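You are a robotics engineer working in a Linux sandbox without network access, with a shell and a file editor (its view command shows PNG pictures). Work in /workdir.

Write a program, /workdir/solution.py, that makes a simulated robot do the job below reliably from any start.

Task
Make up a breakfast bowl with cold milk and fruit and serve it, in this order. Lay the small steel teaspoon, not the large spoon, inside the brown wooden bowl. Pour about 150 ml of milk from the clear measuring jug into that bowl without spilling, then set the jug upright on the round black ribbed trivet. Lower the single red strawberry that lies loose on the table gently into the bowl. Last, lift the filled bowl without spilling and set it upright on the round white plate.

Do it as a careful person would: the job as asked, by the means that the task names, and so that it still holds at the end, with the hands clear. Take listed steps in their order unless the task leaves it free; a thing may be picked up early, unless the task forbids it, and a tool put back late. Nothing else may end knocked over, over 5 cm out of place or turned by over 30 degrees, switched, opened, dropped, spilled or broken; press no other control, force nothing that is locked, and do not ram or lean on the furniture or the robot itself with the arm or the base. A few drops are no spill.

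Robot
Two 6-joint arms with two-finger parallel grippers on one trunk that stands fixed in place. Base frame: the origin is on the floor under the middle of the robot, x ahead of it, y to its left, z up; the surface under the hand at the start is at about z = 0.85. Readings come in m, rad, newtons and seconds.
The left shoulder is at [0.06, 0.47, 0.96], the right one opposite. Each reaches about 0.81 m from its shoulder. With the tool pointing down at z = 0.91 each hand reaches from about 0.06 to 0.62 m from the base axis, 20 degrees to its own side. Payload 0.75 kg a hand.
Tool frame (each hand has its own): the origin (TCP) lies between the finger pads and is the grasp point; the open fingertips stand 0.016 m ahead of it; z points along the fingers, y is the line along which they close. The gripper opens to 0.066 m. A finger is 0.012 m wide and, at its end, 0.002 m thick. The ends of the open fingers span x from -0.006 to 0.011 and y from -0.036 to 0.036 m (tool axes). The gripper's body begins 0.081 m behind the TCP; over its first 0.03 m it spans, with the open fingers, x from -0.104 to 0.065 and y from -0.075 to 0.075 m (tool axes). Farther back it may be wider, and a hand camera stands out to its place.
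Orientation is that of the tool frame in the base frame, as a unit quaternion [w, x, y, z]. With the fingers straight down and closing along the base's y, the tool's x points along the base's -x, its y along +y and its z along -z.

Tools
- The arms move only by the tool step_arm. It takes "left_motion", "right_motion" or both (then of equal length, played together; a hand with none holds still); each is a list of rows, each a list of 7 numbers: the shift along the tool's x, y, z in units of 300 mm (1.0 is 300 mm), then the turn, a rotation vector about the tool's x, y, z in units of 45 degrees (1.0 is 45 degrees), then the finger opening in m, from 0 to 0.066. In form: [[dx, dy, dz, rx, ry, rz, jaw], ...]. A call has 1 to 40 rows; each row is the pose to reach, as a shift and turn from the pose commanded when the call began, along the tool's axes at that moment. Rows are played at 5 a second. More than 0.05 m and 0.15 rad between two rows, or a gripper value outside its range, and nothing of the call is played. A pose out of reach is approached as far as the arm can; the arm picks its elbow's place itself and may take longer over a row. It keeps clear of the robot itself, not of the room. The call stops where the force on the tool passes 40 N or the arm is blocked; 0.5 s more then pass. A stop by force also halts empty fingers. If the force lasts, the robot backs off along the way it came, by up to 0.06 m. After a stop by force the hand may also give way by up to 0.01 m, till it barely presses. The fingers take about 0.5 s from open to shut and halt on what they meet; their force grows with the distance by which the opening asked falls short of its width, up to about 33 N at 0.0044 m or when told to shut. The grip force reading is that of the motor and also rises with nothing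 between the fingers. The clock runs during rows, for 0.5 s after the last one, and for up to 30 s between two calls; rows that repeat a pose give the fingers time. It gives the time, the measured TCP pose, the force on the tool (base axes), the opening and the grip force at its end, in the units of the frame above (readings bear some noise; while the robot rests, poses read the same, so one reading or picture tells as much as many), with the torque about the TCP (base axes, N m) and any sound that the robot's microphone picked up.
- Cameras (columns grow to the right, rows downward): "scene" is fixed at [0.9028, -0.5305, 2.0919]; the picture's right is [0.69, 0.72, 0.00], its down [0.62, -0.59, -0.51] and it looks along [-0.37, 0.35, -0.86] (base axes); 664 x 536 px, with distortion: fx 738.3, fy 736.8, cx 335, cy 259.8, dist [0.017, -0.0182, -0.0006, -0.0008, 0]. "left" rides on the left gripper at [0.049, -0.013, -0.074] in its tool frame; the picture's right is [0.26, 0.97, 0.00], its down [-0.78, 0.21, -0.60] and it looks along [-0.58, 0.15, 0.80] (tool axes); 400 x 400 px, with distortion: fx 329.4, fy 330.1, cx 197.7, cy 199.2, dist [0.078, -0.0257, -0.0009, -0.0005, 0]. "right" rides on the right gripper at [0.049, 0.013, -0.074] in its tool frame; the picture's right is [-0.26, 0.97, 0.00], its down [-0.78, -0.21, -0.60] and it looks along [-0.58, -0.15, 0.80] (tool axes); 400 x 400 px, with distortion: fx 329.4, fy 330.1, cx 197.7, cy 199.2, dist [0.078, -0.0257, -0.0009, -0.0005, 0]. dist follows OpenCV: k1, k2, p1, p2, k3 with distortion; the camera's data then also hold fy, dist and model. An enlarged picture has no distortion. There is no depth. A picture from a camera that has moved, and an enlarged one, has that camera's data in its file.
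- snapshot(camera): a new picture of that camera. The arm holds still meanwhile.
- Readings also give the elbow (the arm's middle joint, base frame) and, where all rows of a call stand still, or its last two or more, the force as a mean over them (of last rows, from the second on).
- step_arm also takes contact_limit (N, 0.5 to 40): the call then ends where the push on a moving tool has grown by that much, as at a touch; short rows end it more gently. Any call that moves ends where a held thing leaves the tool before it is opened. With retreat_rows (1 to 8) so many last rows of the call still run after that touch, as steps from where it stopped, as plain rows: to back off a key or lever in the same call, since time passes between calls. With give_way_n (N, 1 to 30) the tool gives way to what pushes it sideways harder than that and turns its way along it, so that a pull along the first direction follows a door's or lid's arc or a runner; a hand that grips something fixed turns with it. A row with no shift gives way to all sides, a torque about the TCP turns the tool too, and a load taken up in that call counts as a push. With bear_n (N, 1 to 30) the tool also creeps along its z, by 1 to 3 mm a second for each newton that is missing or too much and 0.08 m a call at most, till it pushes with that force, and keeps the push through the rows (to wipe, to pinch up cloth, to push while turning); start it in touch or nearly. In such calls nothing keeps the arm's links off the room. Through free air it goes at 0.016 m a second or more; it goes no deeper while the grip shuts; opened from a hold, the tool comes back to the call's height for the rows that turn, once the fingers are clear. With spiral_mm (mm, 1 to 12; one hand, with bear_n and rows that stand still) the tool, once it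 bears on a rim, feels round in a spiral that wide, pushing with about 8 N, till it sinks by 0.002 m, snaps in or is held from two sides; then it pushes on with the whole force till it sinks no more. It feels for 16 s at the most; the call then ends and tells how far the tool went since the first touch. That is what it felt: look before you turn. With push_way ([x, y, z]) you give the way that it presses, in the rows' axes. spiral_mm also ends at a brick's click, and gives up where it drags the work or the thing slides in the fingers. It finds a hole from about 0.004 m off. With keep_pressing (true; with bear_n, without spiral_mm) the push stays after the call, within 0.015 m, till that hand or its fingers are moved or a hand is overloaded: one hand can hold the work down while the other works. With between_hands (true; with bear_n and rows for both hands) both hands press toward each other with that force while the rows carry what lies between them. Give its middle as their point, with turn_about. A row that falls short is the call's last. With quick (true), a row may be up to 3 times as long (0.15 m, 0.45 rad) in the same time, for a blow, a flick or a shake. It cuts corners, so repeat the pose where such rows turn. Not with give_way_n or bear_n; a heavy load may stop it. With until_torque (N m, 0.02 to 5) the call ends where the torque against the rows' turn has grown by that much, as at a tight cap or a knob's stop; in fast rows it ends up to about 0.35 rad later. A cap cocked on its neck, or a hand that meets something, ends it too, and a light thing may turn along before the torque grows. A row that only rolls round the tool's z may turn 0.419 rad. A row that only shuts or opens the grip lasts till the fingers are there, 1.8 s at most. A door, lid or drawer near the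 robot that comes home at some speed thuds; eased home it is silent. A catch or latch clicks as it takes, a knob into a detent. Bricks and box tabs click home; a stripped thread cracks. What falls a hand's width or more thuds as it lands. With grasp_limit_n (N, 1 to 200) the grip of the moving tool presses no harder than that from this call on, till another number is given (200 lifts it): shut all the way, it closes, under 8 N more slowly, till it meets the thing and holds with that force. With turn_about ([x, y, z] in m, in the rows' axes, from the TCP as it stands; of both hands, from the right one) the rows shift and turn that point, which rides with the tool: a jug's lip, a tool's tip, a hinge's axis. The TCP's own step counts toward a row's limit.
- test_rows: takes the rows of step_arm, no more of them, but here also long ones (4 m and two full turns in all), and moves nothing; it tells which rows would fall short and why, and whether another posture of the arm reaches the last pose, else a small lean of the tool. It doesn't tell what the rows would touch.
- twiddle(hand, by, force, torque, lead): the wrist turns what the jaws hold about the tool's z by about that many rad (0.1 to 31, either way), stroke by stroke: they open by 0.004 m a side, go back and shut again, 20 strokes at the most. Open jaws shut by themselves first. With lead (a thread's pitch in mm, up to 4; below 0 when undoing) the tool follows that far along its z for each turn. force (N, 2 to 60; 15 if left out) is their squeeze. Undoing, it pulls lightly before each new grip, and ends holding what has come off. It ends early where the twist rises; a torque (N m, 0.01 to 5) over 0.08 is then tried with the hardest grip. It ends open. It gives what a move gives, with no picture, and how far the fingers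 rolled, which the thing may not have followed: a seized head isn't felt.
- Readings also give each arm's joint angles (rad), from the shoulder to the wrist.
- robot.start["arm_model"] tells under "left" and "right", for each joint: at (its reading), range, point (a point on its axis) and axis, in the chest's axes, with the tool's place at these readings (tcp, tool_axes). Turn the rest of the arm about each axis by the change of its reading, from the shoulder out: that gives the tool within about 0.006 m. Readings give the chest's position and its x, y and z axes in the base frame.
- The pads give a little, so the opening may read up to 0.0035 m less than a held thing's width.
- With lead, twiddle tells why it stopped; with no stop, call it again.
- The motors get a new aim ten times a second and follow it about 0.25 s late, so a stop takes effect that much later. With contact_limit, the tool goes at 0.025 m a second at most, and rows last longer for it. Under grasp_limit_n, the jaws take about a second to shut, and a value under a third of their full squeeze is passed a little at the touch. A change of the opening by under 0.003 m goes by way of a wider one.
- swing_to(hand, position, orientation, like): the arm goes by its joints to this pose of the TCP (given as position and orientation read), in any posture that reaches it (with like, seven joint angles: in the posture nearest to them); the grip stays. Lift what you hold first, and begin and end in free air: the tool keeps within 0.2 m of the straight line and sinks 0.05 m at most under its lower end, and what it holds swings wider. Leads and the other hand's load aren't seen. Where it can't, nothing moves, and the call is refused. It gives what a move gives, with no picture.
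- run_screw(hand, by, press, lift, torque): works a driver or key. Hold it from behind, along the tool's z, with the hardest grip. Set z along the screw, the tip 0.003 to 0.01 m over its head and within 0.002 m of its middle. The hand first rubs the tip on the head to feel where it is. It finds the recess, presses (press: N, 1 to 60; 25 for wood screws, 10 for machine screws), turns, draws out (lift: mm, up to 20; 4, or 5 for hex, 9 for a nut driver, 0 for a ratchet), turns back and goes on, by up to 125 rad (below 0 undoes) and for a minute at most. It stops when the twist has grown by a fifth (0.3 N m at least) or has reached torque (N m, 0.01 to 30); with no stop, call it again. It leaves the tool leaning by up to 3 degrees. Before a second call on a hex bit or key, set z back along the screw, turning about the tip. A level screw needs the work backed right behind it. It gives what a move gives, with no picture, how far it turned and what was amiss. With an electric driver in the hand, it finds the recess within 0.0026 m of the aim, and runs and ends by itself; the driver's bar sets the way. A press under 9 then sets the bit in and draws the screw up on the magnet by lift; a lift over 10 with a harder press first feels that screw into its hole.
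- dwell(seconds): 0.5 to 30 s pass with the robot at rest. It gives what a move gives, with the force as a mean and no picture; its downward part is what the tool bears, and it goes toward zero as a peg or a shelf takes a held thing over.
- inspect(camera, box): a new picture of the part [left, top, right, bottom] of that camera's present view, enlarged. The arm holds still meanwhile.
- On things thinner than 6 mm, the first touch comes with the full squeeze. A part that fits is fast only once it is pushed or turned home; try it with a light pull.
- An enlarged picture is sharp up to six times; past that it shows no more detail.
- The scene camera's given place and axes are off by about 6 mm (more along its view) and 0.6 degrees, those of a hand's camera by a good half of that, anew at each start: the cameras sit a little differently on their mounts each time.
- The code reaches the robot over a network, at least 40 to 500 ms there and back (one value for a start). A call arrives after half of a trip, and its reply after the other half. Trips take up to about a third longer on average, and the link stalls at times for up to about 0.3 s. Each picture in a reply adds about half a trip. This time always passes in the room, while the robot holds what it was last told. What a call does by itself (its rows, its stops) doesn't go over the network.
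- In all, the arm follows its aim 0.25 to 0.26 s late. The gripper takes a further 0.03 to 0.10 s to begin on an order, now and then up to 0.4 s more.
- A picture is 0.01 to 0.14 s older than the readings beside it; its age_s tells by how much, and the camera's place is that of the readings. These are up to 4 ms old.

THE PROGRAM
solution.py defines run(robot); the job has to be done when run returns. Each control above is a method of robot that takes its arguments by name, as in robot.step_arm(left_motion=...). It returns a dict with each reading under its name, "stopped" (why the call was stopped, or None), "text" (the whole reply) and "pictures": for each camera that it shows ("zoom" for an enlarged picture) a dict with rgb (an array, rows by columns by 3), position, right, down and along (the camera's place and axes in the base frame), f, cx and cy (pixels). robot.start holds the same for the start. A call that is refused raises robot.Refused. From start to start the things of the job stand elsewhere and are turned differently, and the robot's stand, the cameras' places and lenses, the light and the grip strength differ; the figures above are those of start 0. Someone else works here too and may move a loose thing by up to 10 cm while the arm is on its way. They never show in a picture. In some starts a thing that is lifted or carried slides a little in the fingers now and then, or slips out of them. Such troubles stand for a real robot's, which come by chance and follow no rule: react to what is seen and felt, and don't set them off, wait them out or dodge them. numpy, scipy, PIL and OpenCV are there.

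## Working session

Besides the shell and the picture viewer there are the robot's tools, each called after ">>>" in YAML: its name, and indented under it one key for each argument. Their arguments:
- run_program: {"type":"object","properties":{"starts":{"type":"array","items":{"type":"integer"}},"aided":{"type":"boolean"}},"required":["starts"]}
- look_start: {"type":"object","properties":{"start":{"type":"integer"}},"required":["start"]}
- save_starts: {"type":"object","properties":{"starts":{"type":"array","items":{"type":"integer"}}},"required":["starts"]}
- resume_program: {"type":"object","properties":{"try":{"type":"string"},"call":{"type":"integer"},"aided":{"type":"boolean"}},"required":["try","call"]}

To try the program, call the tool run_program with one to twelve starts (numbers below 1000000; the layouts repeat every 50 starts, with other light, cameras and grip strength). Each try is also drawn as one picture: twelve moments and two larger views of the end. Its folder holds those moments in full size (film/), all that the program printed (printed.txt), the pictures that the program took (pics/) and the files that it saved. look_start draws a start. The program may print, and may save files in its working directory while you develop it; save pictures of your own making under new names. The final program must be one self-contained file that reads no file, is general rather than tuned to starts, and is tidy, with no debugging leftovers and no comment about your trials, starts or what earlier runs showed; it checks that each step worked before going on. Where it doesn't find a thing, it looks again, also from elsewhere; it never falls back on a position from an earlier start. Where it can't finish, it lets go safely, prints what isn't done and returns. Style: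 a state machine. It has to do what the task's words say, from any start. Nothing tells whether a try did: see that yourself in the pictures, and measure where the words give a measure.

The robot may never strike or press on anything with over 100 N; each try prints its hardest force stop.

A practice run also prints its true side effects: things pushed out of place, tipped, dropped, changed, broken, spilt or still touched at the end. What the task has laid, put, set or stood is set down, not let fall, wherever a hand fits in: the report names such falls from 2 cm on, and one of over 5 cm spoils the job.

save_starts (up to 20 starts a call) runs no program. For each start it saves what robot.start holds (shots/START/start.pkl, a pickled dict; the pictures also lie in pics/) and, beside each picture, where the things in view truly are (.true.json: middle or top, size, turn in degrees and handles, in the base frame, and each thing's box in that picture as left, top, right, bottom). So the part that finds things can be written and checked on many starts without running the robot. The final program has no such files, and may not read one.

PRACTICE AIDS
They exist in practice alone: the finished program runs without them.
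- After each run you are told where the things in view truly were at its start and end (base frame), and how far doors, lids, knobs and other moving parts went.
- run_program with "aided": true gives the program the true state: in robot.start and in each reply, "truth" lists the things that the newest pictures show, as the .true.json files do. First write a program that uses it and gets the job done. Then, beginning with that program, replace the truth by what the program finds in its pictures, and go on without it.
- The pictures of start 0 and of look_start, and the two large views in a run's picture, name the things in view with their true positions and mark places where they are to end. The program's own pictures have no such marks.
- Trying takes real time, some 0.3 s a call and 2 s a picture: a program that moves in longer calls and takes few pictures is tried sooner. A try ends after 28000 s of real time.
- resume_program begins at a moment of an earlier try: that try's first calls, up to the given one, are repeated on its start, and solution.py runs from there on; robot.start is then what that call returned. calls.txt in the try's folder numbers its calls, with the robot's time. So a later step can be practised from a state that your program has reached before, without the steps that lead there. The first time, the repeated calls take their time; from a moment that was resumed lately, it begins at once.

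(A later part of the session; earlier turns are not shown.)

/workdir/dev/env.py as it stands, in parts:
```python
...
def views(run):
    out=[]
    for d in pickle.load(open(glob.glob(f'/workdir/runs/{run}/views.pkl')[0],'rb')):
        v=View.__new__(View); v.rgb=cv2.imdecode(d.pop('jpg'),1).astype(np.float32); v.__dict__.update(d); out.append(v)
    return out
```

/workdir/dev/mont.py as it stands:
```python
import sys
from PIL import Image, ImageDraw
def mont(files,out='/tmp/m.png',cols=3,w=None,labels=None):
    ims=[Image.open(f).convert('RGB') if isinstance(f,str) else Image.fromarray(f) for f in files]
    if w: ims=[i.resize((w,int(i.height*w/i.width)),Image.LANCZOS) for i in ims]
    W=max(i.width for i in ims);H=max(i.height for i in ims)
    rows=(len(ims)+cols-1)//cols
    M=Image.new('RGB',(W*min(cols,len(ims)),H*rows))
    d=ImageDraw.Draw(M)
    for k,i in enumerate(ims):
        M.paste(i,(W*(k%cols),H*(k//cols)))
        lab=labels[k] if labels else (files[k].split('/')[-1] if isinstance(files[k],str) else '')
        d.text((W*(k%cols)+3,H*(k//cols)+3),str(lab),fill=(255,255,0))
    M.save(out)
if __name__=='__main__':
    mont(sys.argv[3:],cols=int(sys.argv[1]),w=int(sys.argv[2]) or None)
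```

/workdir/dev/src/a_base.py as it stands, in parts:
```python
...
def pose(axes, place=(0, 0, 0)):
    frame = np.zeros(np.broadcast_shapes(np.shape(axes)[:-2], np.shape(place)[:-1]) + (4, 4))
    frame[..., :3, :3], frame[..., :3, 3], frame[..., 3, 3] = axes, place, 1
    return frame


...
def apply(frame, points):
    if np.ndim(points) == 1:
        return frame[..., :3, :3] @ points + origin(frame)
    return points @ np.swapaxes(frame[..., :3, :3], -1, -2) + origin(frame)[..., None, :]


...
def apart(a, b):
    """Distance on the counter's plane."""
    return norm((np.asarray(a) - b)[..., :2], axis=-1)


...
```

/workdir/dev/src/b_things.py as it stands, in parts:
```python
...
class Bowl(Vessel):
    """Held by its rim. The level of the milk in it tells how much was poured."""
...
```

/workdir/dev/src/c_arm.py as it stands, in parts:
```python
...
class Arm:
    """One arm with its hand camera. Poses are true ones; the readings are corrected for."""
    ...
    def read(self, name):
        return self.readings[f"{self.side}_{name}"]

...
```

```bash
cd /workdir; sed -n 370,395p runs/017_start128/log.txt | cut -c1-220; cat dev/show.py; python3 dev/show.py 3 500 017_start128:138,139,140,141,142,143
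```

```text
   plan 3.9681 right lean 35.0 cam up 0.5736 [ 1.285  0.064  2.078 -0.693  0.941 -1.399]
   right look 127 err [19.8 9.3 7.0 | -1.3 -0.9 2.6] new [1.4 2.9 3.0 | 0.8 1.4 -0.0] sd [2.0 1.7 1.9 | 0.9 1.6 0.3]
      step right [ 0.285 -0.145  0.921] [-1.1 -2.7 -9.0 | -1.7 0.3 -0.1] [2.1, 11.8, -0.6]
      step right [ 0.285 -0.145  0.921] [-0.4 -2.7 -5.9 | -0.9 0.4 -0.1] [0.3, 4.9, -8.5]
      step right [ 0.285 -0.145  0.921] [0.8 -1.8 0.5 | -0.2 -0.2 0.0] [1.5, 4.4, -6.2]
   right look 140 err [19.3 9.4 6.0 | -1.6 -1.3 2.5] new [1.3 -0.2 0.8 | 0.2 1.0 0.0] sd [1.8 1.4 1.7 | 0.7 1.3 0.3]
   gone? #133 true-est [-15 -3 0] yaw -3 tilt 21/0.0
   present strawberry 400 share 1.0 ratio 1.04
   present strawberry 536 share 1.0 ratio 1.081
      step right [ 0.302 -0.145  0.896] [1.2 2.6 5.6 | 1.0 -0.2 0.2] [-0.7, 0.9, 6.9]
      step right [ 0.302 -0.145  0.896] [0.3 1.1 -0.1 | 0.3 -0.1 0.1] [1.0, -0.5, 4.9]
   right look 99 err [17.5 10.0 5.1 | -1.7 -2.2 2.7] new [-0.4 0.1 0.1 | 0.2 -0.1 0.1] sd [1.8 1.5 2.1 | 1.1 2.0 0.5]
   gone? #135 true-est [-15 -3 0] yaw -3 tilt 21/0.0
   present strawberry 400 share 1.0 ratio 1.0126
   present strawberry 536 share 1.0 ratio 1.0673
      step right [ 0.32  -0.145  0.872] [0.3 -2.1 -0.4 | -0.2 0.3 -0.2] [-3.1, -4.4, 5.0]
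      step right [ 0.32  -0.145  0.872] [0.7 -0.6 -1.3 | -0.0 -0.0 0.1] [-2.5, -7.5, 3.5]
      step right [ 0.32  -0.145  0.872] [-0.2 -0.1 -1.6 | 0.1 0.1 -0.3] [-1.7, -8.2, -2.0]
      step right [ 0.32  -0.145  0.872] [-1.2 0.5 -1.2 | -0.1 0.2 -0.1] [0.4, -0.3, -4.8]
      step right [ 0.32  -0.145  0.872] [0.0 0.3 -0.6 | 0.1 -0.0 -0.3] [0.1, 1.5, -3.0]
   right look 79 err [16.6 10.6 3.7 | -1.9 -3.1 2.8] new [-0.8 0.2 -1.2 | -0.0 -1.2 0.0] sd [1.1 1.2 2.2 | 1.6 2.7 0.7]
   gone? #137 true-est [-15 -3 0] yaw -3 tilt 21/0.0
   present strawberry 400 share 1.0 ratio 0.9579
   present strawberry 536 share 1.0 ratio 1.04
   at grasp [-0.3 0.4 -0.9 | 0.1 -0.1 -0.3]
   width 0.0312 5.3
import sys,pickle,glob,cv2; sys.path.insert(0,'/workdir/dev')
from mont import mont
ims=[];lab=[]
for a in sys.argv[3:]:
    run,idx=a.split(':'); D=pickle.load(open(glob.glob(f'/workdir/runs/{run}/views.pkl')[0],'rb'))
    for i in eval('['+idx+']'): ims.append(cv2.imdecode(D[i]['jpg'],1)); lab.append(f'{run} #{i}')
mont(ims,cols=int(sys.argv[1]),w=int(sys.argv[2]),labels=lab)
```

View /tmp/m.png

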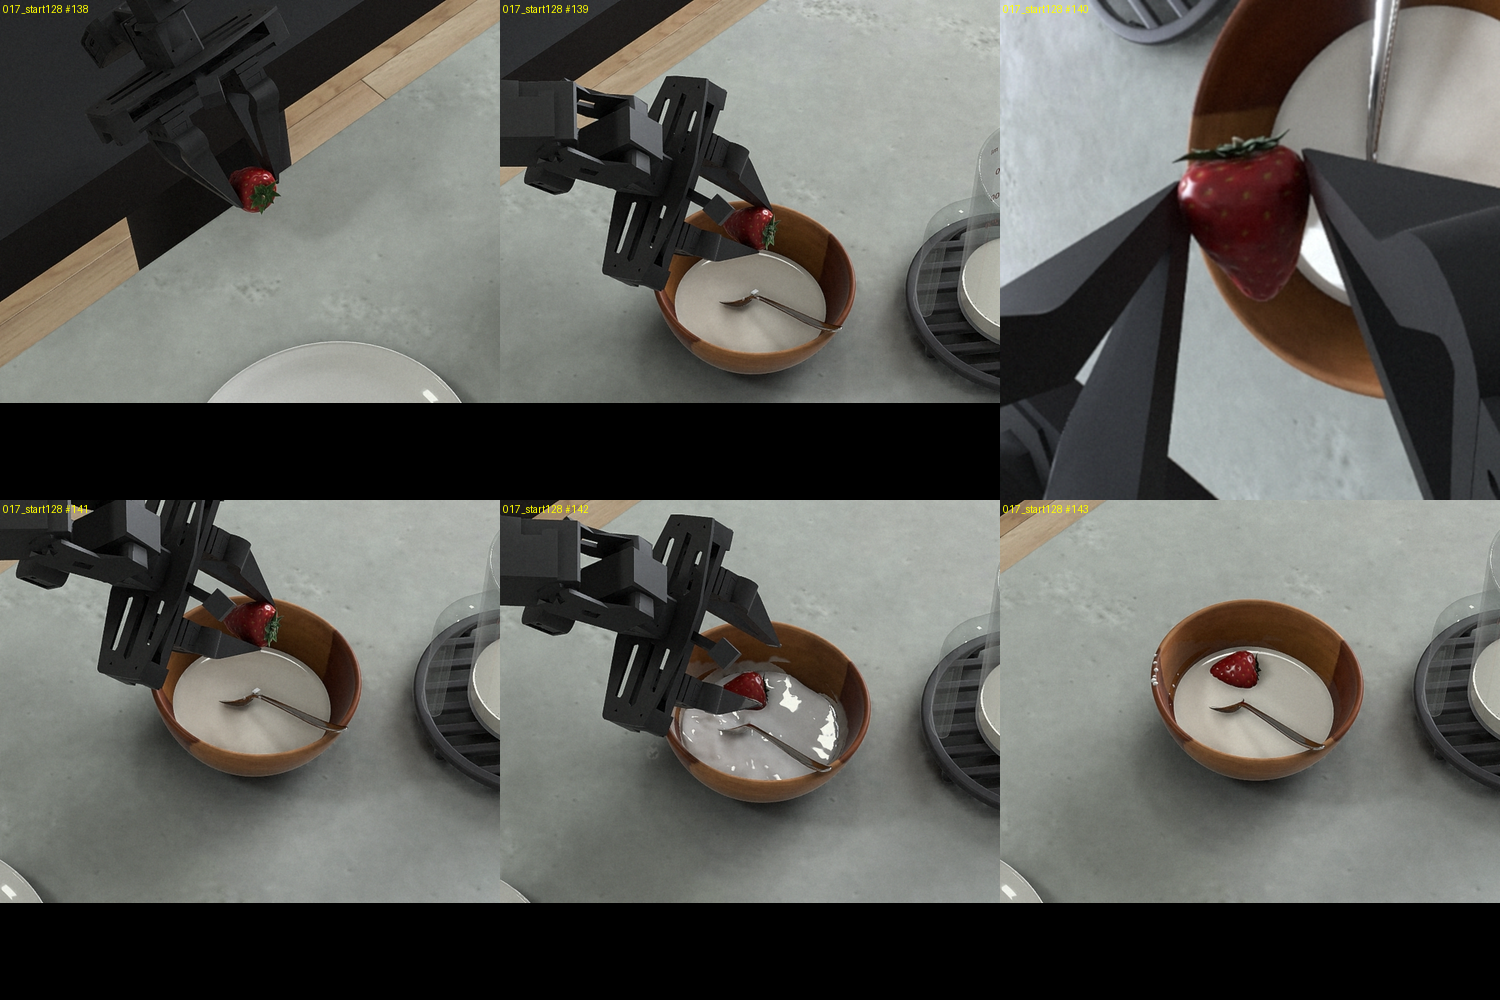

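```bash
cd /workdir; cat dev/src/b_things.py
```

```text
# ---------------------------------------------------------------- the things and how they are found

def ring(radius, height, count=24):
    return radius * heading(np.arange(count) * 2 * np.pi / count) + height * Z


def counter_grid(cell):
    """Places all over the part of the counter that the arms can reach."""
    return table_grid(np.arange(0.17, 0.85, cell), np.arange(-0.5, 0.52, cell))


def offsets(cell, count):
    steps = np.arange(-count, count + 1) * cell
    return table_grid(steps, steps, 0).reshape(-1, 3)


def peaks(scores, places, count, spacing):
    """Indices of the best scores, some way apart from each other."""
    scores, found = scores.ravel(), []
    for _ in range(count):
        found.append(np.argmax(scores))
        scores = np.where(apart(places, places[found[-1]]) < spacing, -np.inf, scores)
    return found


def pinches(spots, leans, pad):
    """Tool poses that close along each spot's y, leaning about it, with this point of the pads on the spot."""
    return combine(spots, turn(Y, rad(leans)), turn(Z, [0, np.pi]), turn(Y, np.pi), shift(pad, -1))


class Thing:
    """A thing of the job, resting on the counter or on one of its bases. Its origin is where it rests.

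    In its frame: GRIPS are the tool poses to hold it by, HULL is points on its outside, POSTS are
    upright tubes (top's middle, inner and outer radius) that the hands keep off, and TOP is the
    surface (radius, height) on which other things rest, within SEAT of its middle. JAWS are the
    openings to take and to leave it; held with FORCE, its width reads within WIDTH. SURE is the
    least score of a sighting; one far from the thing's last place counts only FAR times its score.
    """

    name = ""
    GRIPS = HULL = POSTS = TOP = SEAT = JAWS = WIDTH = None
    FORCE = 200
    SPEED = 0.12
    SURE, FAR = 0.35, 0.7
    SEARCH = [(0.003, 10, [0]), (0.001, 4, [0]), (0.0003, 4, [0])]

    def __init__(self, *bases):
        self.bases, self.guests, self.frame = bases, [], None
        self.doubted = False
        self.retakes = 0  # Attempts left to pick it up again after a fall.
        for base in bases:
            base.guests.append(self)

    @property
    def place(self):
        return origin(self.frame)

    @property
    def posts(self):
        posts = np.array(self.POSTS)
        return np.c_[apply(self.frame, posts[:, :3]), posts[:, 3:]]

    def lies_on(self, base, within=0.06):
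        known = base in self.bases and self.frame is not None and base.frame is not None
        return known and apart(self.place, base.place) < within

    def was_set_on(self, base, within):
        """Whether it lies on the base, and did not merely fall there."""
        return self.lies_on(base, within) and not self.retakes

    @property
    def contents(self):
        return [guest for guest in self.guests if guest.lies_on(self)]

    def put(self, frame):
        """Notes that the thing, with all that lies on it, is now at this frame."""
        for guest in self.contents:
            guest.frame = frame @ inverse(self.frame) @ guest.frame
        self.frame, self.doubted = frame, False

    def weight(self, frame):
        """What a sighting at this frame counts: more where the thing is expected, unless that is in doubt."""
        if self.frame is None:
            return 1 / self.SURE
        if apart(apply(frame, np.array(self.POSTS)[:, :3]), self.posts[:, :3]).max() < 0.025:
            return (0.87 if self.doubted else 1.22) / self.SURE
        return (self.FAR if apart(origin(frame), self.place) > 0.15 else 1) / self.SURE

    def ground(self, places, points):
        """The height under each point of what a thing at that place lies on: the counter or a base."""
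        heights = np.full(points.shape[:-1], TABLE)
        for base in self.bases:
            if base.frame is not None:
                top = base.place[2] + np.interp(apart(points, base.place), *np.transpose(base.TOP), right=-1)
                heights = np.maximum(heights, top * (apart(places, base.place) < base.SEAT))
        return heights

    def resting(self, frames):
        """These frames, set level and let down onto what is under them."""
        heights = np.minimum(self.ground(origin(frames), origin(frames)), TABLE + 0.02)
        return shift(Z, heights) @ shift(origin(frames) * (1, 1, 0)) @ turn(Z, bearing(frames[..., 0]))

    def fit(self, view, frame):
        """The frame that fits the picture best near the given one, and how sure that is."""
        for cell, count, yaws in self.SEARCH:
            places = origin(frame) + offsets(cell, count)
            frames = self.resting(combine(shift(places), turn(Z, bearing(frame[:, 0]) + rad(yaws))))
            scores = self.score(view, frames, cell)
            frame = frames[np.argmax(scores)]
        return frame, scores.max()

    def evidence(self, view):
        """Points on the thing at its frame, and how well the picture bears them out: about 1 if it does."""
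        scores = self.score(view, shift(offsets(0.001, 3)) @ self.frame, 0.001)
        return self.outline(view, self.frame[None])[0], scores.max() / self.SURE

    def missing(self, views, obstacles):
        """Whether these pictures show enough of the thing's place, and too little of the thing there."""
        balance = 0
        for view in views:
            points, seen = self.evidence(view)
            share = view.shows(points, obstacles)
            LOG('   present', self.name, view.rgb.shape[0], 'share', share, 'ratio', seen / max(share, .01))  #DEV
            if share > 0.45:
                balance += seen - 0.7 * share
        return balance < 0


class RoundThing(Thing):
    """A thing found by the outline of its PROFILE (radius, height) in one measure of colour."""

    PROFILE = COLOUR = None
    STEP = 0.05
    AROUND = ring(1, 0, 40)

    def outline(self, view, frames):
        radius, height = np.transpose(self.PROFILE)
        toward = view.eye - origin(frames)
        slope = toward @ self.AROUND.T / toward[:, 2:]
        outer = np.argmax((radius - height * slope[..., None]) / (toward[:, 2:, None] - height), -1)
        return origin(frames)[:, None] + radius[outer, None] * self.AROUND + height[outer, None] * Z

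    def contrast(self, view, outlines, width):
        image = getattr(view, self.COLOUR)
        step = view.sample(image, outlines - width * self.AROUND) - view.sample(image, outlines + width * self.AROUND)
        return np.nan_to_num(np.maximum(step / (np.abs(step) + self.STEP), -0.1)).mean(-1)

    def score(self, view, frames, cell):
        width = max(1.3 * cell, 1.5 * view.footprint(origin(frames[0])), 0.001)
        return self.contrast(view, self.outline(view, frames), width)

    def candidates(self, view):
        frames = self.resting(shift(counter_grid(0.006).reshape(-1, 3)))
        return frames[peaks(self.score(view, frames, 0.004), origin(frames), 3, 0.04)]


class Vessel(RoundThing):
    """A heavy thing with a RIM (radius, height), held from one side. A good hold lets it sag by less than SAG."""

    RIM = SAG = None

    def slid(self, view, frame, pinch):
        """The frame that it has slid and tipped into, held at the pinch; None if it still hangs as given."""
        tips = shift(pinch) @ turn(unit(np.cross(Z, origin(frame) - pinch)), rad(np.arange(0, 23, 2))) @ shift(-pinch)
        slides, misses = combine(shift(Z, -np.arange(0, 0.023, 0.002)), tips), offsets(0.002, 6)
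        moves = shift(misses)[:, None] @ slides
        scores = self.contrast(view, apply(moves, self.outline(view, frame[None])[0]), 0.002)
        scores += 0.6 * view.alignment(apply(moves @ frame, ring(*self.RIM, 40)), 0.001).mean(-1)
        scores = (scores - 1300 * (misses ** 2).sum(1, keepdims=True)).max(0)
        seen = slides[np.argmax(scores)] @ frame
        drop = apply(frame, self.HULL)[:, 2].min() - apply(seen, self.HULL)[:, 2].min()
        self.debug = (drop, scores.max(), scores.max() - scores[[0, 1, 2, 12, 13, 14]].max()); LOG('   hang', *self.debug, FMT(gap(frame, seen)))  #DEV
        return seen if scores.max() > 0.55 and drop > self.SAG else None


class Bowl(Vessel):
    """Held by its rim. The level of the milk in it tells how much was poured."""

    name = "wooden bowl"
    PROFILE = [(0.0764, 0.063), (0.076, 0.058), (0.0723, 0.045), (0.066, 0.03), (0.0568, 0.018),
               (0.0463, 0.008), (0.033, 0)]
    TOP = np.array([(0, 0.007), (0.03, 0.008), (0.0425, 0.013), (0.0525, 0.022), (0.061, 0.033),
                    (0.0665, 0.046), (0.0705, 0.063), (0.0764, 0.0631)])
    SEAT, RIM, SAG = 0.058, PROFILE[0], 0.019
    COLOUR = "brown"
    SURE = 0.3
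    GRIPS = pinches(combine(turn(Z, rad(np.arange(0, 360, 20))), shift((0.072, 0, 0.055)), turn(Y, rad(13)),
                            turn(Z, rad(90))), [-36, -18, 0, 18, 36], (0.003, 0, 0.002))
    HULL = np.concatenate([ring(*circle, 16) for circle in PROFILE[::2]])
    POSTS = [(0, 0, 0.012, 0, 0.042), (0, 0, 0.022, 0.044, 0.054), (0, 0, 0.038, 0.056, 0.064),
             (0, 0, 0.063, 0.066, 0.077)]
    JAWS, WIDTH, SPEED = (0.03, 0.026), (0.002, 0.014), 0.06

    def milk_scores(self, view, place, levels):
        """How well the edge of milk at each of these levels is seen against the wood."""
        radii = np.interp(levels, *self.TOP.T[::-1])
        edges = place + radii[:, None, None] * self.AROUND + levels[:, None, None] * Z
        sights = view.eye - edges
        seen = apart(edges + sights * (place[2] + 0.063 - edges[..., 2:]) / sights[..., 2:], place) < 0.066
        scores = 0
        for width in (0.001, 0.002, 0.004):
            step = view.sample(view.white, edges - width * self.AROUND)
            step -= view.sample(view.white, edges + width * self.AROUND)
            scores += (np.clip(np.nan_to_num(step) / 0.6, 0, 1) * seen).sum(1) / (seen.sum(1) + 8) / 3
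        return scores

    def millilitres(self, level):
        levels = np.linspace(self.TOP[0, 1], level, 200)
        return 1e6 * np.pi * np.mean(np.interp(levels, *self.TOP.T[::-1]) ** 2) * (level - levels[0])


class Plate(RoundThing):
    name = "plate"
    PROFILE = [(0.0997, 0.021)]
    COLOUR = "white"
    SURE = 0.3
    POSTS = [(0, 0, 0.022, 0, 0.1)]
    TOP, SEAT = [(0.05, 0.007), (0.1, 0.021)], 0.1


class Trivet(RoundThing):
    name = "trivet"
    PROFILE = [(0.0899, 0.0175), (0.0896, 0.0128)]
    COLOUR = "dark"
    STEP = 0.12
    POSTS = [(0, 0, 0.018, 0, 0.09)]
    TOP, SEAT = [(0, 0.018), (0.09, 0.018)], 0.09


class Strawberry(RoundThing):
    """A cone on its side. Its x axis points from the tip to the leaves."""

    name = "strawberry"
    PROFILE = [(0.011, 0.004), (0.016, 0.015), (0.011, 0.026)]
    COLOUR = "red"
    STEP = 0.2
    AXIS = shift(Z, 0.0135) @ turn(Y, rad(69))
    SHAPE = apply(AXIS, np.concatenate([ring(radius / 1000, along / 1000, 12) for radius, along in (
        (2, -19), (7, -15), (11.5, -8), (14.8, 0), (16.2, 7), (15, 13), (10, 17))]))
    LEAVES = apply(AXIS, ring(0.006, 0.019, 12))
    SURE, FAR = 0.19, 0.85
    GRIPS = pinches(shift((0.006, 0, 0.0158)), [-35, -18, 0, 18, 35], (0.004, 0, 0.01))
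    HULL = SHAPE[::5]
    POSTS = [(0, 0, 0.032, 0, 0.02)]
    JAWS, WIDTH, FORCE = (0.054, 0.042), (0.018, 0.042), 6

    def fit(self, view, frame):
        place = origin(super().fit(view, frame)[0])
        frames = shift(place) @ turn(Z, rad(np.arange(0, 360, 7.5)))
        shapes, moves = apply(frames, self.SHAPE), offsets(0.001, 8)[:, None, None]
        slopes = (shapes - view.eye) / (view.eye - shapes)[..., 2:]
        outlines = np.take_along_axis(shapes, np.argmax(slopes @ self.AROUND.T, 1)[..., None], 1) + moves
        leaves = (view.sample(view.green, apply(frames, self.LEAVES) + moves) > 1.1).mean(-1)
        scores = np.mean([self.contrast(view, outlines, width) for width in (0.001, 0.002, 0.004)], 0)
        move, yaw = np.unravel_index(np.argmax(scores + 0.15 * leaves), scores.shape)
        bowls = [base for base in self.bases if isinstance(base, Bowl) and base.frame is not None]
        above_milk = 0.55 if any(apart(place, bowl.place) < 0.05 for bowl in bowls) else 1
        return shift(moves[move, 0, 0]) @ frames[yaw], scores[move, yaw] / above_milk

    def evidence(self, view):
        points = apply(self.frame, self.SHAPE)
        return points, (view.sample(view.saturation, points) > 0.3).mean() / 0.87


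class Jug(Vessel):
    """Found by the milk in it. Its x axis points from the spout to the handle."""

    name = "jug"
    COLOUR = "white"
    SURE = 0.4
    FULL = 250
    RIM, SAG = (0.0595, 0.145), 0.026
    LIP = np.array([-0.072, 0, 0.143])
    HANDLE = np.array([(0.063, 0, 0.1355), (0.072, 0, 0.1355), (0.081, 0, 0.1355), (0.089, 0, 0.133),
                       (0.094, 0, 0.127)] + [(0.0955, 0, z) for z in np.arange(0.12, 0.035, -0.007)])
    SCALE = np.array([(0.051 + 0.062 * z) * heading(rad(-a)) + z * Z
                      for mark in (0.0675, 0.096, 0.1225) for z in mark + np.arange(-0.004, 0.004, 0.0006)
                      for a in np.arange(78, 112)])
    GRIPS = np.concatenate([
        pinches(shift((0.0955, 0, height)) @ turn(Z, rad(90)), [-lean, lean], (0.003, 0, short))
        for lean, height, short in ((42, 0.087, 0.006), (52, 0.098, 0), (64, 0.1, 0), (76, 0.1, 0))])
    HULL = np.concatenate([ring(0.051 + 0.062 * z, z, 12) for z in np.linspace(-0.012, 0.145, 5)]
                          + [HANDLE[::4], [LIP]])
    POSTS = [(0, 0, 0.145, 0, 0.06), (-0.055, 0, 0.145, 0, 0.018), (0.085, 0, 0.14, 0, 0.017)]
    JAWS, WIDTH, SPEED = (0.03, 0.025), (0.005, 0.016), 0.07

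    def __init__(self, *bases):
        super().__init__(*bases)
        self.fill(self.FULL)

    def fill(self, millilitres):
        level = 0.005 + millilitres / 7500
        self.PROFILE = [(0.048, 0.005), (0.0478 + 0.062 * level, level)]

    def fit(self, view, frame):
        frame, sure = super().fit(view, frame)
        if sure < self.SURE:
            return frame, sure
        places = origin(frame) + offsets(0.0007, 12)
        scores = self.contrast(view, self.outline(view, shift(places)), 0.001)
        for circle in (self.PROFILE[1], self.RIM):
            scores += 0.6 * view.alignment(places[:, None] + ring(*circle, 48)).mean(1)
        frames = shift(places[np.argmax(scores)]) @ turn(Z, rad(np.arange(0, 360, 0.75)))
        scores = self.heading_scores(view, frames)
        self.debug = scores  #DEV
        return frames[np.argmax(scores)], sure

    def heading_scores(self, view, frames):
        """How well the handle, the spout and the red scale are seen with the jug so turned."""
        along = unit(np.gradient(self.HANDLE, axis=0))
        thin = np.cross(along, Y)
        side = np.cross(along, apply(inverse(frames), view.eye)[:, None] - self.HANDLE)
        side = unit(np.stack([0.005 * (side * thin).sum(-1), 0.01 * side[..., 1]], -1))
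        side = 0.005 * side[..., :1] * thin + 0.01 * side[..., 1:] * Y
        handle = sum(view.alignment(apply(frames, self.HANDLE + sign * side)).mean(1) for sign in (1, -1)) / 2
        angles = rad(np.arange(-26, 27, 4))
        spout = -heading(angles) * (0.06 + 0.0125 * np.exp(-(angles / rad(17)) ** 2))[:, None] + 0.144 * Z
        tint = (view.soft[..., 0] - view.soft[..., 1]) / (view.soft[..., 0] + 60)
        marks = np.clip(tint - cv2.morphologyEx(tint, cv2.MORPH_OPEN, np.ones((11, 11))) - 0.02, 0, 0.04) / 0.04
        scale = np.nan_to_num(view.sample(marks, apply(frames, self.SCALE))).mean(1)
        return handle + 0.3 * view.alignment(apply(frames, spout)).mean(1) + scale


class Teaspoon(Thing):
    """Found by the run of its edges. Its origin is under the scoop, its handle along -x."""

    name = "teaspoon"
    SIDE = np.array([(-116, 0, 2.8), (-114, 3.3, 2.6), (-109, 4.7, 2), (-98, 4.8, 2.3), (-87, 4.6, 3.3),
                     (-76, 4.2, 5), (-66, 3.8, 6.8), (-56, 3.2, 8.7), (-46, 2.7, 10.5), (-36, 2.3, 11.9),
                     (-25, 2.4, 12), (-21, 7, 10.5), (-16, 11, 9.6), (-8, 13.8, 9), (0, 14.5, 9),
                     (8, 13.3, 9), (16, 10, 9.2), (21, 5.5, 9.4), (23.5, 0, 9.5)]) / 1000
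    OUTLINE = np.r_[SIDE, SIDE[-2::-1] * (1, -1, 1)]
    CROSSWISE = [0, 10, 16, 17, 18, 19, 25, 35]
    SCOOP = offsets(0.002, 5) * (1.4, 0.9, 1) + 0.006 * Z
    SURE, FAR = 0.42, 0.97
    SEARCH = [(0.003, 6, np.arange(0, 360, 2.5)), (0.001, 6, np.arange(-4, 4.1, 0.8)),
              (0.0004, 3, np.arange(-1, 1.1, 0.25))]
    GRIPS = pinches(shift((-0.054, 0, 0.0095)), [-42, -30, -15, 0, 15, 30, 42], (0.004, 0, 0.0095))
    HULL = OUTLINE[::2]
    POSTS = [(0, 0, 0.01, 0, 0.018)] + [(x, 0, z + 0.002, 0, 0.007) for x, _, z in SIDE[1:11]]
    JAWS, WIDTH = (0.03, 0.022), (0.0015, 0.013)

    def resting(self, frames):
        """As for any thing, with the handle leaning on the side of what it lies in."""
        frames, along = super().resting(frames), np.arange(0.05, 0.115, 0.002)
        under = self.ground(origin(frames)[..., None, :], apply(frames, np.outer(along, -X)))
        slope = np.minimum(((under - frames[..., 2, 3:]) / (along + 0.011)).max(-1), 0.75)
        return frames @ shift(Z, 0.011 * slope) @ turn(Y, np.arctan(slope))

    def outline(self, view, frames):
        return apply(frames, self.OUTLINE)

    def score(self, view, frames, cell):
        dull = view.sample(view.busy, apply(frames, self.SIDE[1:-1] * (1, 0, 1))) < 0.2
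        return view.alignment(self.outline(view, frames), 0.3 * cell).mean(1) - 0.4 * dull.mean(1) ** 2

    def fit(self, view, frame):
        """Unlike ribs and long edges, a spoon has crosswise edges, no edges beside it and a shiny scoop."""
        frame, score = super().fit(view, frame)
        crosswise = view.alignment(apply(frame, self.OUTLINE))[self.CROSSWISE].mean()
        beside = view.alignment(apply(frame @ shift(Y, [-0.024, -0.018, 0.018, 0.024]), self.OUTLINE)).mean()
        detail = np.abs(view.bright - blur(view.bright, 0.003 / view.footprint(origin(frame))))
        glint, speckle = np.nan_to_num(view.sample(np.dstack([view.soft.min(2), detail]), apply(frame, self.SCOOP))).T
        shine = 0.6 * glint.max() / 255 + 0.75 * np.minimum(speckle / 0.08, 1).mean()
        return frame, (score + 0.7 * crosswise - beside + shine) / 4

    def candidates(self, view):
        """Frames whose scoop lies on a patch of colourless glints."""
        places = counter_grid(0.0015)
        flat = view.sample(view.rgb, places + 0.006 * Z)
        grey = np.nan_to_num(flat.mean(2))
        other = ~(blur(np.ptp(flat, axis=2), 3) < 0.25 * blur(grey, 3))
        other |= blur(grey, 6) < 0.4 * np.percentile(grey[grey >= min(5, grey.max())], 70)
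        glints = np.sqrt(np.abs(cv2.cornerMinEigenVal(np.log(grey + 60), 5))) * ~other
        places = places.reshape(-1, 3)
        return shift(sorted(places[peaks(blur(glints, 6), places, 5, 0.04)], key=norm))
```

```bash
cd /workdir; cat dev/env.py dev/src/z_dev.py; cat dev/t_plan.py; sed -n 1,110p dev/src/a_base.py
```

```text
import sys,pickle,time,json,glob; sys.path.insert(0,'/workdir/dev')
for _f in sorted(glob.glob('/workdir/dev/src/*.py')): exec(compile(open(_f).read(),_f,'exec'))
from mont import mont
from lib0 import shot,truth
S12=[0,1,2,3,5,6,7,10,15,29,31,36]
exec(open('/workdir/dev/fixtable.py').readline())
def zooms(s,fix=True):
    d=pickle.load(open(f'/workdir/runs/006_start{s}/zooms.pkl','rb')); sc=View(d['start']['pictures']['scene'])
    cam=nudge(sc.pose,np.array(FIX[float(sc.eye[0])])) if fix else sc.pose
    return sc.placed(cam),{k:View(v).placed(cam) for k,v in d['zoom'].items()}
def tframe(t,z=TABLE):
    F=shift(np.r_[t['centre'][:2],z])@turn(Z,rad(t['yaw']))
    return F@shift(X,{'measuring jug':-.0145,'teaspoon':.046}.get(t['name'],0))
def draw(v,curves,S=1,crop=None,r=1):
    im=cv2.resize(v.rgb.astype(np.uint8),None,fx=S,fy=S,interpolation=cv2.INTER_CUBIC); U=[]
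    for P,col in curves:
        uv=(v.project(np.reshape(P,(-1,3)))+.5)*S-.5; U.append(uv)
        for u in uv: cv2.circle(im,tuple(int(x) for x in np.clip(np.round(u),-9999,9999)),r,col,-1)
    if crop is not None:
        U=np.concatenate(U); c=(U.min(0)+U.max(0))/2; h=int((U.max(0)-U.min(0)).max()/2+crop); h=min(h,600)
        im=cv2.getRectSubPix(im,(2*h,2*h),(float(c[0]),float(c[1])))
    return im
def LOG(*a): print(*a)
def views(run):
    out=[]
    for d in pickle.load(open(glob.glob(f'/workdir/runs/{run}/views.pkl')[0],'rb')):
        v=View.__new__(View); v.rgb=cv2.imdecode(d.pop('jpg'),1).astype(np.float32); v.__dict__.update(d); out.append(v)
    return out
import pickle as _pk, time as _time  #DEV
np.set_printoptions(suppress=True, linewidth=200, precision=3, legacy='1.25')  #DEV
VERBOSE = True  #DEV
def FMT(t): return '[%.1f %.1f %.1f | %.1f %.1f %.1f]' % (*(t[:3] * 1000), *np.degrees(t[3:]))  #DEV
_logf = None  #DEV
def LOG(*a):  #DEV
    global _logf  #DEV
    if _logf is None: _logf = open('log.txt', 'w')  #DEV
    print(*[round(float(x), 4) if isinstance(x, (float, np.floating)) else x for x in a], file=_logf, flush=True)  #DEV
_kept, _true = [], {}  #DEV
def KEEP(kind, view, reply, tool=None):  #DEV
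    for t in reply.get('truth', []):  #DEV
        if 'centre' in t: _true[t['name']] = t  #DEV
    _kept.append(dict(kind=kind, jpg=cv2.imencode('.png', view.rgb.astype(np.uint8))[1], pose=view.pose, focal=view.focal, centre=view.centre, dist=view.dist, truth=dict(_true), tool=tool))  #DEV
def TRUE(thing, frame):  #DEV
    t = _true.get({'jug': 'measuring jug', 'plate': 'side plate'}.get(thing.name, thing.name))  #DEV
    if not t: return '#%d' % (len(_kept) - 1)  #DEV
    c = apply(frame, np.array({'jug': (.0145, 0, .0725), 'wooden bowl': (0, 0, .0315), 'teaspoon': (-.046, 0, .007), 'strawberry': (0, 0, .013), 'plate': (0, 0, .01), 'trivet': (0, 0, .009)}[thing.name]))  #DEV
    return '#%d true-est [%.0f %.0f %.0f] yaw %.0f tilt %s/%.1f' % (len(_kept) - 1, *((t['centre'] - c) * 1000), np.degrees(wrap(rad(t['yaw']) - bearing(frame[:3, 0]))), t['tilt'], np.degrees(np.arccos(min(1, frame[2, 2]))))  #DEV
def DUMP(): _pk.dump(_kept, open('views.pkl', 'wb'))  #DEV
def wrap(angle): return (angle + np.pi) % (2 * np.pi) - np.pi  #DEV
_t0 = _time.time()  #DEV
exec(open('/workdir/dev/env.py').read())
class Fake: pass
def world(s):
    r=Fake(); r.start=shot(s); T=truth(s); B=Breakfast(r)
    for a in B.arms: setq(a,a.parked)
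    for n,t in zip(('side plate','trivet','wooden bowl','measuring jug','strawberry','teaspoon'),B.things): t.frame=tframe(T[n])
    return B
def setq(a,q):
    F=a.kin.forward(q); a.readings.update({a.side+'_joint angles':a.kin.reading(q),a.side+'_position':origin(F),a.side+'_orientation':np.roll(Rotation.from_matrix(F[:3,:3]).as_quat(),1)})
def go(B,thing,stages,out,nest=0):
    P=B.planner; t0=time.time(); c,arm,G,q=P.take(thing,stages)
    if c>TIGHT and not nest and apart(B.spare_place(),B.bowl.place)>.03:
        p=B.bowl.place; out.append(f'FETCH c{c:.0f} {B.spare_place()[:2]}'); go(B,B.bowl,[B.spare_stage()],out,1)
        return go(B,thing,{B.spoon:[B.spoon_stage()],B.jug:[B.pouring_stage(),B.trivet_stage()],B.berry:[B.berry_stage()],B.bowl:[B.plate_stage()]}[thing],out,1)
    if arm is None: out.append(f'{thing.name} NONE'); thing.put(thing.resting(stages[-1][0][0,-1])); return
    q=arm.solve(shift(Z,LIFT)@thing.frame@G,np.sign(q[4])); start=shift(Z,LIFT)@thing.frame; b=int(np.sign(q[4])); t1=time.time()-t0; h=[]
    for k,(st,su) in enumerate(stages):
        e,fr,way=P.deliver(arm,thing,G,q,start,stages[k:]); q=way[-1]; start=fr[0]; h.append(int(1000*((arm.kin.forward(way)@inverse(G))[:,2,3].max()-TABLE)))
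        if su is None and thing is B.jug:
            setq(arm,q); w=B.arms[arm is B.arms[0]]; spot=fr[0]@inverse(tipped(0)); arm.load,arm.grip=thing,G; v=P.vantage(w,B.bowl.place,w.parked,P.swept(arm,fr)); setq(w,v); d=9; el=np.degrees(np.arcsin(unit(apply(w.tool,np.array([.049,0,-.074]))-B.bowl.place)[2]))
            def pts(a): return np.r_[apply(a.tool,a.hand(.06)),P.limbs(a.tool,a.kin.chain(a.q)[1])]
            for f in fr:
                setq(arm,arm.solve(f@G,b)); d=min(d,norm(np.r_[pts(arm),apply(f,thing.HULL)][:,None]-pts(w),axis=-1).min())
            h.append('w%d el%d sh%.1f'%(d*1000,el,B.overview.shows(B.bowl.place+ring(.057,.028),arm.clouds()[:-1]+w.clouds()))); arm.load=None; setq(arm,arm.parked); setq(w,w.parked)
    out.append('%s %s%d c%.1f lean%d h%s %.0fs'%(thing.name[:3],arm.side[0],b,c,np.degrees(np.arccos(-G[2,2]))+.1,str(h).replace("'",''),t1)); thing.put(thing.resting(fr[-1]))
if __name__=='__main__':
  which=sys.argv[2] if len(sys.argv)>2 else 'sjbw'
  for s in eval(sys.argv[1]):
    B=world(s); out=[]
    go(B,B.spoon,[B.spoon_stage()],out)
    if 'j' in which: go(B,B.jug,[B.pouring_stage(),B.trivet_stage()],out)
    else: B.jug.put(B.jug.resting(B.trivet.frame))
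    if 'b' in which: go(B,B.berry,[B.berry_stage()],out)
    if 'w' in which: go(B,B.bowl,[B.plate_stage()],out)
    print(s,' | '.join(out),flush=True)
"""Breakfast bowl: teaspoon in, milk poured, jug on the trivet, strawberry in, bowl on the plate.

Everything is measured in one frame, that of the counter as the scene camera sees it. The hand
cameras find their place in it from the grain of the counter, which tells where the fingers
truly are. The job itself is the state machine in class Breakfast.
"""
import copy
from collections import Counter
from enum import Enum
from functools import cached_property

import cv2
import numpy as np
from scipy.optimize import least_squares
from scipy.spatial import KDTree
from scipy.spatial.transform import Rotation

TABLE = 0.85
OPEN = 0.066
X, Y, Z = np.eye(3)
rad, norm, inverse = np.radians, np.linalg.norm, np.linalg.inv


class Trouble(Exception):
    """A step did not go as planned."""


# ---------------------------------------------------------------- geometry

# Frames are 4 x 4 matrices, twists a shift and a rotation vector; all may come in stacks.

def pose(axes, place=(0, 0, 0)):
    frame = np.zeros(np.broadcast_shapes(np.shape(axes)[:-2], np.shape(place)[:-1]) + (4, 4))
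    frame[..., :3, :3], frame[..., :3, 3], frame[..., 3, 3] = axes, place, 1
    return frame


def rotation(vector):
    return Rotation.from_rotvec(np.reshape(vector, (-1, 3))).as_matrix().reshape(np.shape(vector) + (3,))


def turn(axis, angle):
    return pose(rotation(np.multiply.outer(angle, axis)))


def shift(vector, times=1.0):
    return pose(np.eye(3), np.multiply.outer(times, vector))


def combine(*stacks):
    """Every product of one frame from each stack."""
    frames = np.eye(4)[None]
    for stack in stacks:
        frames = (frames[:, None] @ np.reshape(stack, (-1, 4, 4))).reshape(-1, 4, 4)
    return frames


def origin(frame):
    return frame[..., :3, 3]


def apply(frame, points):
    if np.ndim(points) == 1:
        return frame[..., :3, :3] @ points + origin(frame)
    return points @ np.swapaxes(frame[..., :3, :3], -1, -2) + origin(frame)[..., None, :]


def nudge(frame, twist):
    """Shifts a frame and turns it about its own origin, both in base axes."""
    return pose(rotation(twist[..., 3:]) @ frame[..., :3, :3], origin(frame) + twist[..., :3])


def gap(start, end):
    """The twist that nudges start onto end."""
    spin = end[..., :3, :3] @ np.swapaxes(start[..., :3, :3], -1, -2)
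    spin = Rotation.from_matrix(spin.reshape(-1, 3, 3)).as_rotvec().reshape(spin.shape[:-1])
    return np.concatenate([origin(end) - origin(start), spin], -1)


def line(*frames):
    """Closely spaced frames on straight lines from the first frame through the others."""
    parts = []
    for start, end in zip(frames, frames[1:]):
        twist = gap(start, end)
        count = int(max(norm(twist[:3]) / 0.02, norm(twist[3:]) / 0.1)) + 1
        parts.append(nudge(start, np.outer(np.arange(1, count + 1) / count, twist)))
    return np.concatenate(parts)


def heading(angle):
    return np.stack([np.cos(angle), np.sin(angle), np.zeros_like(angle)], -1)


def bearing(vector):
    return np.arctan2(vector[..., 1], vector[..., 0])


def apart(a, b):
    """Distance on the counter's plane."""
    return norm((np.asarray(a) - b)[..., :2], axis=-1)


def unit(vectors):
    return vectors / (norm(vectors, axis=-1, keepdims=True) + 1e-12)


def table_grid(xs, ys, z=TABLE):
    x, y = np.meshgrid(xs, ys, indexing="ij")
    return np.stack([x, y, np.full_like(x, z)], -1)
```

```bash
cd /workdir; cat > dev/t_rim.py <<'EOF'
exec(open('/workdir/dev/env.py').read())
import re,os
def dense(jaw):
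    zs=np.arange(16,-56,-2.); half=np.interp(-zs,[-16,0,20,55],[5,10,17,30]); y=np.interp(-zs,[-16,0,20,55],[2,8,16,24])
    f=np.concatenate([np.c_[s*half,y,zs] for s in (-1,-.5,0,.5,1)])/1000+jaw/2*Y
    return np.r_[f,f*(1,-1,1)]
wall=np.array([(np.interp(z,*Bowl.TOP[:-1].T[::-1]),z) for z in np.arange(.007,.0631,.001)]+[(r,.063) for r in np.arange(.07,.0765,.001)])
def dist(P,b):
    r,z=apart(P,b),P[:,2]-b[2]; d=np.hypot(r[:,None]-wall[:,0],z[:,None]-wall[:,1]).min(1)
    inside=(z<.063)&(r>np.interp(z,wall[:57,1],wall[:57,0])); d=np.where(inside,-d,d); return d
for run in sorted(glob.glob('/workdir/runs/01[3457]_*')):
    if not os.path.exists(run+'/log.txt'): continue
    L=open(run+'/log.txt').read().split('== ')
    D=None
    for k,sec in enumerate(L):
        if not sec.startswith(sys.argv[1]) or 'opened' not in sec: continue
        bowl=np.array([float(x) for x in re.findall(r'fit wooden bowl \w+ [\d.]+ \[([^\]]*)\]',''.join(L[:k+1]))[-1].split()])
        n=int(re.findall(r'gone\? #(\d+)',sec)[-1])
        D=D or pickle.load(open(run+'/views.pkl','rb')); T=D[n-1]['tool']
        steps=re.findall(r'step \w+ \[([^\]]*)\] \[([^|]*)\|[^\]]*\] \[([^\]]*)\]',sec.split('gone?')[-1])[:-1]
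        goal=np.array([float(x) for x in steps[-1][0].split()]); same=[s for s in steps if s[0]==steps[-1][0]]
        T=pose(T[:3,:3],goal); jaw=.042 if 'BERRY' in sys.argv[1] else .022
        P=dense(jaw); d=dist(apply(T,P),bowl); f=Arm.FINGER+jaw/2*Y; ds=dist(apply(T,np.r_[f,f*(1,-1,1)]),bowl); db=dist(apply(T,Arm.BODY),bowl)
        print(run[14:],'lean %.0f ytilt %.0f dense %.1f at %s sparse %.1f body %.1f steps %d left [%s] F [%s]'%(np.degrees(np.arccos(-T[2,2])),np.degrees(np.arcsin(T[2,1])),1000*d.min(),(P[d.argmin()]*1000).round(),1000*ds.min(),1000*db.min(),len(same),same[-1][1],same[-1][2]),flush=True)
EOF
python3 dev/t_rim.py LOWER_BERRY
```

```text
013_start108 lean 1 ytilt -0 dense 10.1 at [-18.  38. -24.] sparse 11.1 body 56.6 steps 2 left [0.2 -0.6 -1.5 ] F [8.8, 7.5, 5.9]
013_start109 lean 30 ytilt 30 dense -6.3 at [ 23. -41. -36.] sparse 2.6 body 31.4 steps 6 left [-1.2 -0.2 -0.6 ] F [0.2, -1.8, -7.7]
013_start112 lean 36 ytilt 0 dense 9.3 at [ 28. -44. -50.] sparse 10.2 body 8.9 steps 7 left [0.4 0.7 1.1 ] F [3.8, 1.8, -7.3]
013_start114 lean 29 ytilt -29 dense -4.1 at [ 25.  42. -42.] sparse 6.3 body 29.9 steps 2 left [-0.8 0.9 -0.5 ] F [-11.1, -8.8, 1.7]
013_start116 lean 18 ytilt 0 dense 10.4 at [ 20.  39. -28.] sparse 13.2 body 38.6 steps 2 left [0.5 -0.0 -1.7 ] F [6.2, 6.9, 3.9]
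013_start118 lean 18 ytilt 0 dense 7.4 at [ 19.  38. -26.] sparse 10.0 body 37.3 steps 5 left [1.0 -0.1 0.1 ] F [-2.2, -3.2, -8.5]
013_start127 lean 24 ytilt -15 dense -0.6 at [ 24.  42. -40.] sparse 11.3 body 28.1 steps 5 left [-0.6 1.2 -0.1 ] F [14.6, 22.3, -0.7]
013_start130 lean 30 ytilt -30 dense -7.3 at [-27.  43. -48.] sparse 2.8 body 27.1 steps 6 left [-0.7 -0.3 -0.7 ] F [3.7, 2.5, -6.2]
013_start133 lean 17 ytilt -1 dense 8.4 at [ 21.  39. -30.] sparse 12.9 body 36.1 steps 2 left [0.4 0.8 -0.7 ] F [3.3, -3.4, 4.7]
013_start138 lean 17 ytilt -1 dense 8.7 at [ 20.  39. -28.] sparse 12.1 body 38.9 steps 5 left [-0.7 0.1 -1.7 ] F [-0.5, -2.9, -9.0]
013_start144 lean 30 ytilt 30 dense -0.7 at [ 26. -42. -44.] sparse 7.8 body 30.1 steps 6 left [1.0 -0.7 0.8 ] F [13.8, 6.8, -4.7]
014_start119 lean 18 ytilt -1 dense 19.4 at [ 21.  40. -32.] sparse 22.5 body 38.1 steps 1 left [1.2 -0.9 -0.7 ] F [11.4, 6.7, 5.0]
014_start120 lean 18 ytilt -0 dense 20.8 at [ 21.  39. -30.] sparse 23.3 body 39.4 steps 1 left [0.0 0.3 -0.4 ] F [6.7, 8.7, 6.2]
014_start121 lean 24 ytilt 16 dense 8.3 at [ 24. -41. -38.] sparse 17.8 body 31.0 steps 2 left [-0.7 -0.3 -2.7 ] F [6.5, 7.9, 3.6]
014_start122 lean 18 ytilt -0 dense 18.2 at [ 22.  40. -34.] sparse 22.3 body 35.7 steps 6 left [-0.4 -0.9 0.4 ] F [5.1, 8.8, -4.3]
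014_start123 lean 17 ytilt 0 dense 18.0 at [ 21. -40. -32.] sparse 21.9 body 36.6 steps 4 left [-0.2 0.2 -1.7 ] F [9.3, 7.3, -4.6]
014_start124 lean 18 ytilt -0 dense 21.7 at [ 22.  40. -34.] sparse 23.2 body 35.3 steps 5 left [-0.5 -1.3 -1.8 ] F [-4.0, -6.4, -5.1]
014_start126 lean 35 ytilt 1 dense 15.2 at [ 27.  43. -46.] sparse 17.8 body 16.1 steps 1 left [-0.1 0.5 -0.4 ] F [7.5, 5.2, 5.1]
014_start128 lean 18 ytilt -1 dense 19.9 at [ 22.  40. -34.] sparse 24.2 body 35.7 steps 1 left [0.1 -0.8 -2.4 ] F [3.6, 4.3, 5.6]
014_start134 lean 35 ytilt 0 dense 5.3 at [ 24.  42. -40.] sparse 13.4 body 17.9 steps 1 left [0.9 -0.8 1.3 ] F [4.7, 2.2, 7.4]
014_start143 lean 19 ytilt -0 dense 13.4 at [-22.  40. -34.] sparse 18.4 body 45.6 steps 5 left [0.5 -1.2 -2.0 ] F [-7.0, -8.7, -6.1]
014_start191 lean 23 ytilt 15 dense 8.2 at [ 25. -42. -42.] sparse 15.8 body 28.0 steps 1 left [-0.7 0.3 1.5 ] F [1.5, 2.4, 6.7]
015_start119 lean 35 ytilt 1 dense 8.3 at [ 24. -41. -38.] sparse 17.3 body 23.5 steps 1 left [0.0 -0.2 -3.0 ] F [4.3, 2.9, 6.9]
015_start132 lean 24 ytilt 15 dense 3.5 at [ 24. -41. -38.] sparse 13.3 body 28.5 steps 6 left [-0.4 0.4 3.2 ] F [0.3, 7.0, 8.1]
015_start135 lean 35 ytilt -1 dense 8.6 at [ 26.  42. -44.] sparse 13.3 body 14.0 steps 1 left [-1.8 2.4 0.1 ] F [-3.1, -1.9, 4.4]
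015_start137 lean 18 ytilt -0 dense 18.7 at [ 22.  40. -34.] sparse 22.9 body 35.7 steps 5 left [0.2 1.1 -0.8 ] F [7.2, 8.1, -4.9]
015_start139 lean 35 ytilt 0 dense 5.1 at [ 25. -42. -42.] sparse 12.7 body 19.1 steps 1 left [0.5 0.1 -0.6 ] F [4.8, 4.3, 6.4]
015_start140 lean 18 ytilt 0 dense 19.7 at [ 21. -40. -32.] sparse 22.7 body 38.3 steps 5 left [0.9 -0.2 -3.1 ] F [4.1, 2.1, -7.2]
015_start142 lean 23 ytilt -15 dense 6.1 at [-24.  41. -38.] sparse 16.4 body 39.4 steps 4 left [1.8 -0.6 -2.5 ] F [-0.9, -1.8, -2.4]
015_start145 lean 23 ytilt 15 dense 7.8 at [ 24. -42. -40.] sparse 16.3 body 29.0 steps 1 left [-1.7 -0.4 -2.8 ] F [4.6, 5.9, 6.5]
015_start146 lean 18 ytilt -0 dense 19.4 at [ 21.  39. -30.] sparse 22.1 body 38.5 steps 4 left [0.2 -1.1 -3.1 ] F [3.0, 3.3, -4.8]
015_start147 lean 35 ytilt 1 dense 12.3 at [ 25.  42. -42.] sparse 16.4 body 16.0 steps 7 left [-0.6 -0.3 -1.6 ] F [12.6, 17.9, -4.3]
015_start148 lean 35 ytilt 0 dense 7.1 at [ 24. -41. -38.] sparse 16.5 body 23.1 steps 4 left [1.0 0.2 -0.1 ] F [16.7, 13.1, -3.7]
015_start149 lean 23 ytilt -15 dense 7.7 at [ 26.  42. -44.] sparse 14.1 body 25.8 steps 5 left [-0.0 -0.6 0.3 ] F [16.0, 18.1, -2.8]
017_start124 lean 30 ytilt 30 dense -3.7 at [ 24. -42. -40.] sparse 6.1 body 29.5 steps 1 left [0.5 2.3 1.1 ] F [4.7, 4.6, 9.0]
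017_start128 lean 45 ytilt -31 dense -19.0 at [-30.  45. -54.] sparse -19.4 body -98.9 steps 4 left [1.7 1.2 10.6 ] F [11.9, 12.7, 29.1]
017_start129 lean 36 ytilt 0 dense 11.5 at [ 27. -43. -48.] sparse 13.6 body 13.1 steps 1 left [-1.0 -2.1 2.1 ] F [3.0, -0.7, 6.0]
017_start130 lean 35 ytilt -0 dense 10.4 at [ 24.  42. -40.] sparse 17.5 body 20.9 steps 3 left [1.2 0.2 -0.7 ] F [-2.8, -2.2, -1.0]
017_start144 lean 35 ytilt 0 dense 6.9 at [ 24.  41. -38.] sparse 15.8 body 22.6 steps 1 left [0.9 -0.3 -0.6 ] F [2.1, 0.0, 7.1]
017_start2 lean 17 ytilt -0 dense 12.1 at [-21. -39. -30.] sparse 15.3 body 48.3 steps 1 left [0.3 0.2 -0.5 ] F [2.6, 5.5, 5.3]
017_start200 lean 35 ytilt 0 dense 12.5 at [ 27. -43. -48.] sparse 14.3 body 13.9 steps 1 left [1.1 0.7 -2.3 ] F [3.5, 4.2, 9.1]
017_start203 lean 23 ytilt 15 dense 12.5 at [ 24. -42. -40.] sparse 20.3 body 31.8 steps 5 left [1.1 0.2 -0.2 ] F [-9.2, -12.2, -3.8]
017_start208 lean 18 ytilt -0 dense 17.7 at [ 21.  40. -32.] sparse 21.9 body 36.0 steps 5 left [0.6 -0.3 -1.2 ] F [-0.1, -0.3, -8.7]
017_start5 lean 35 ytilt 31 dense -4.3 at [ 27. -43. -48.] sparse -4.4 body 20.0 steps 7 left [-1.9 1.7 2.5 ] F [-1.9, 4.3, 18.8]
```

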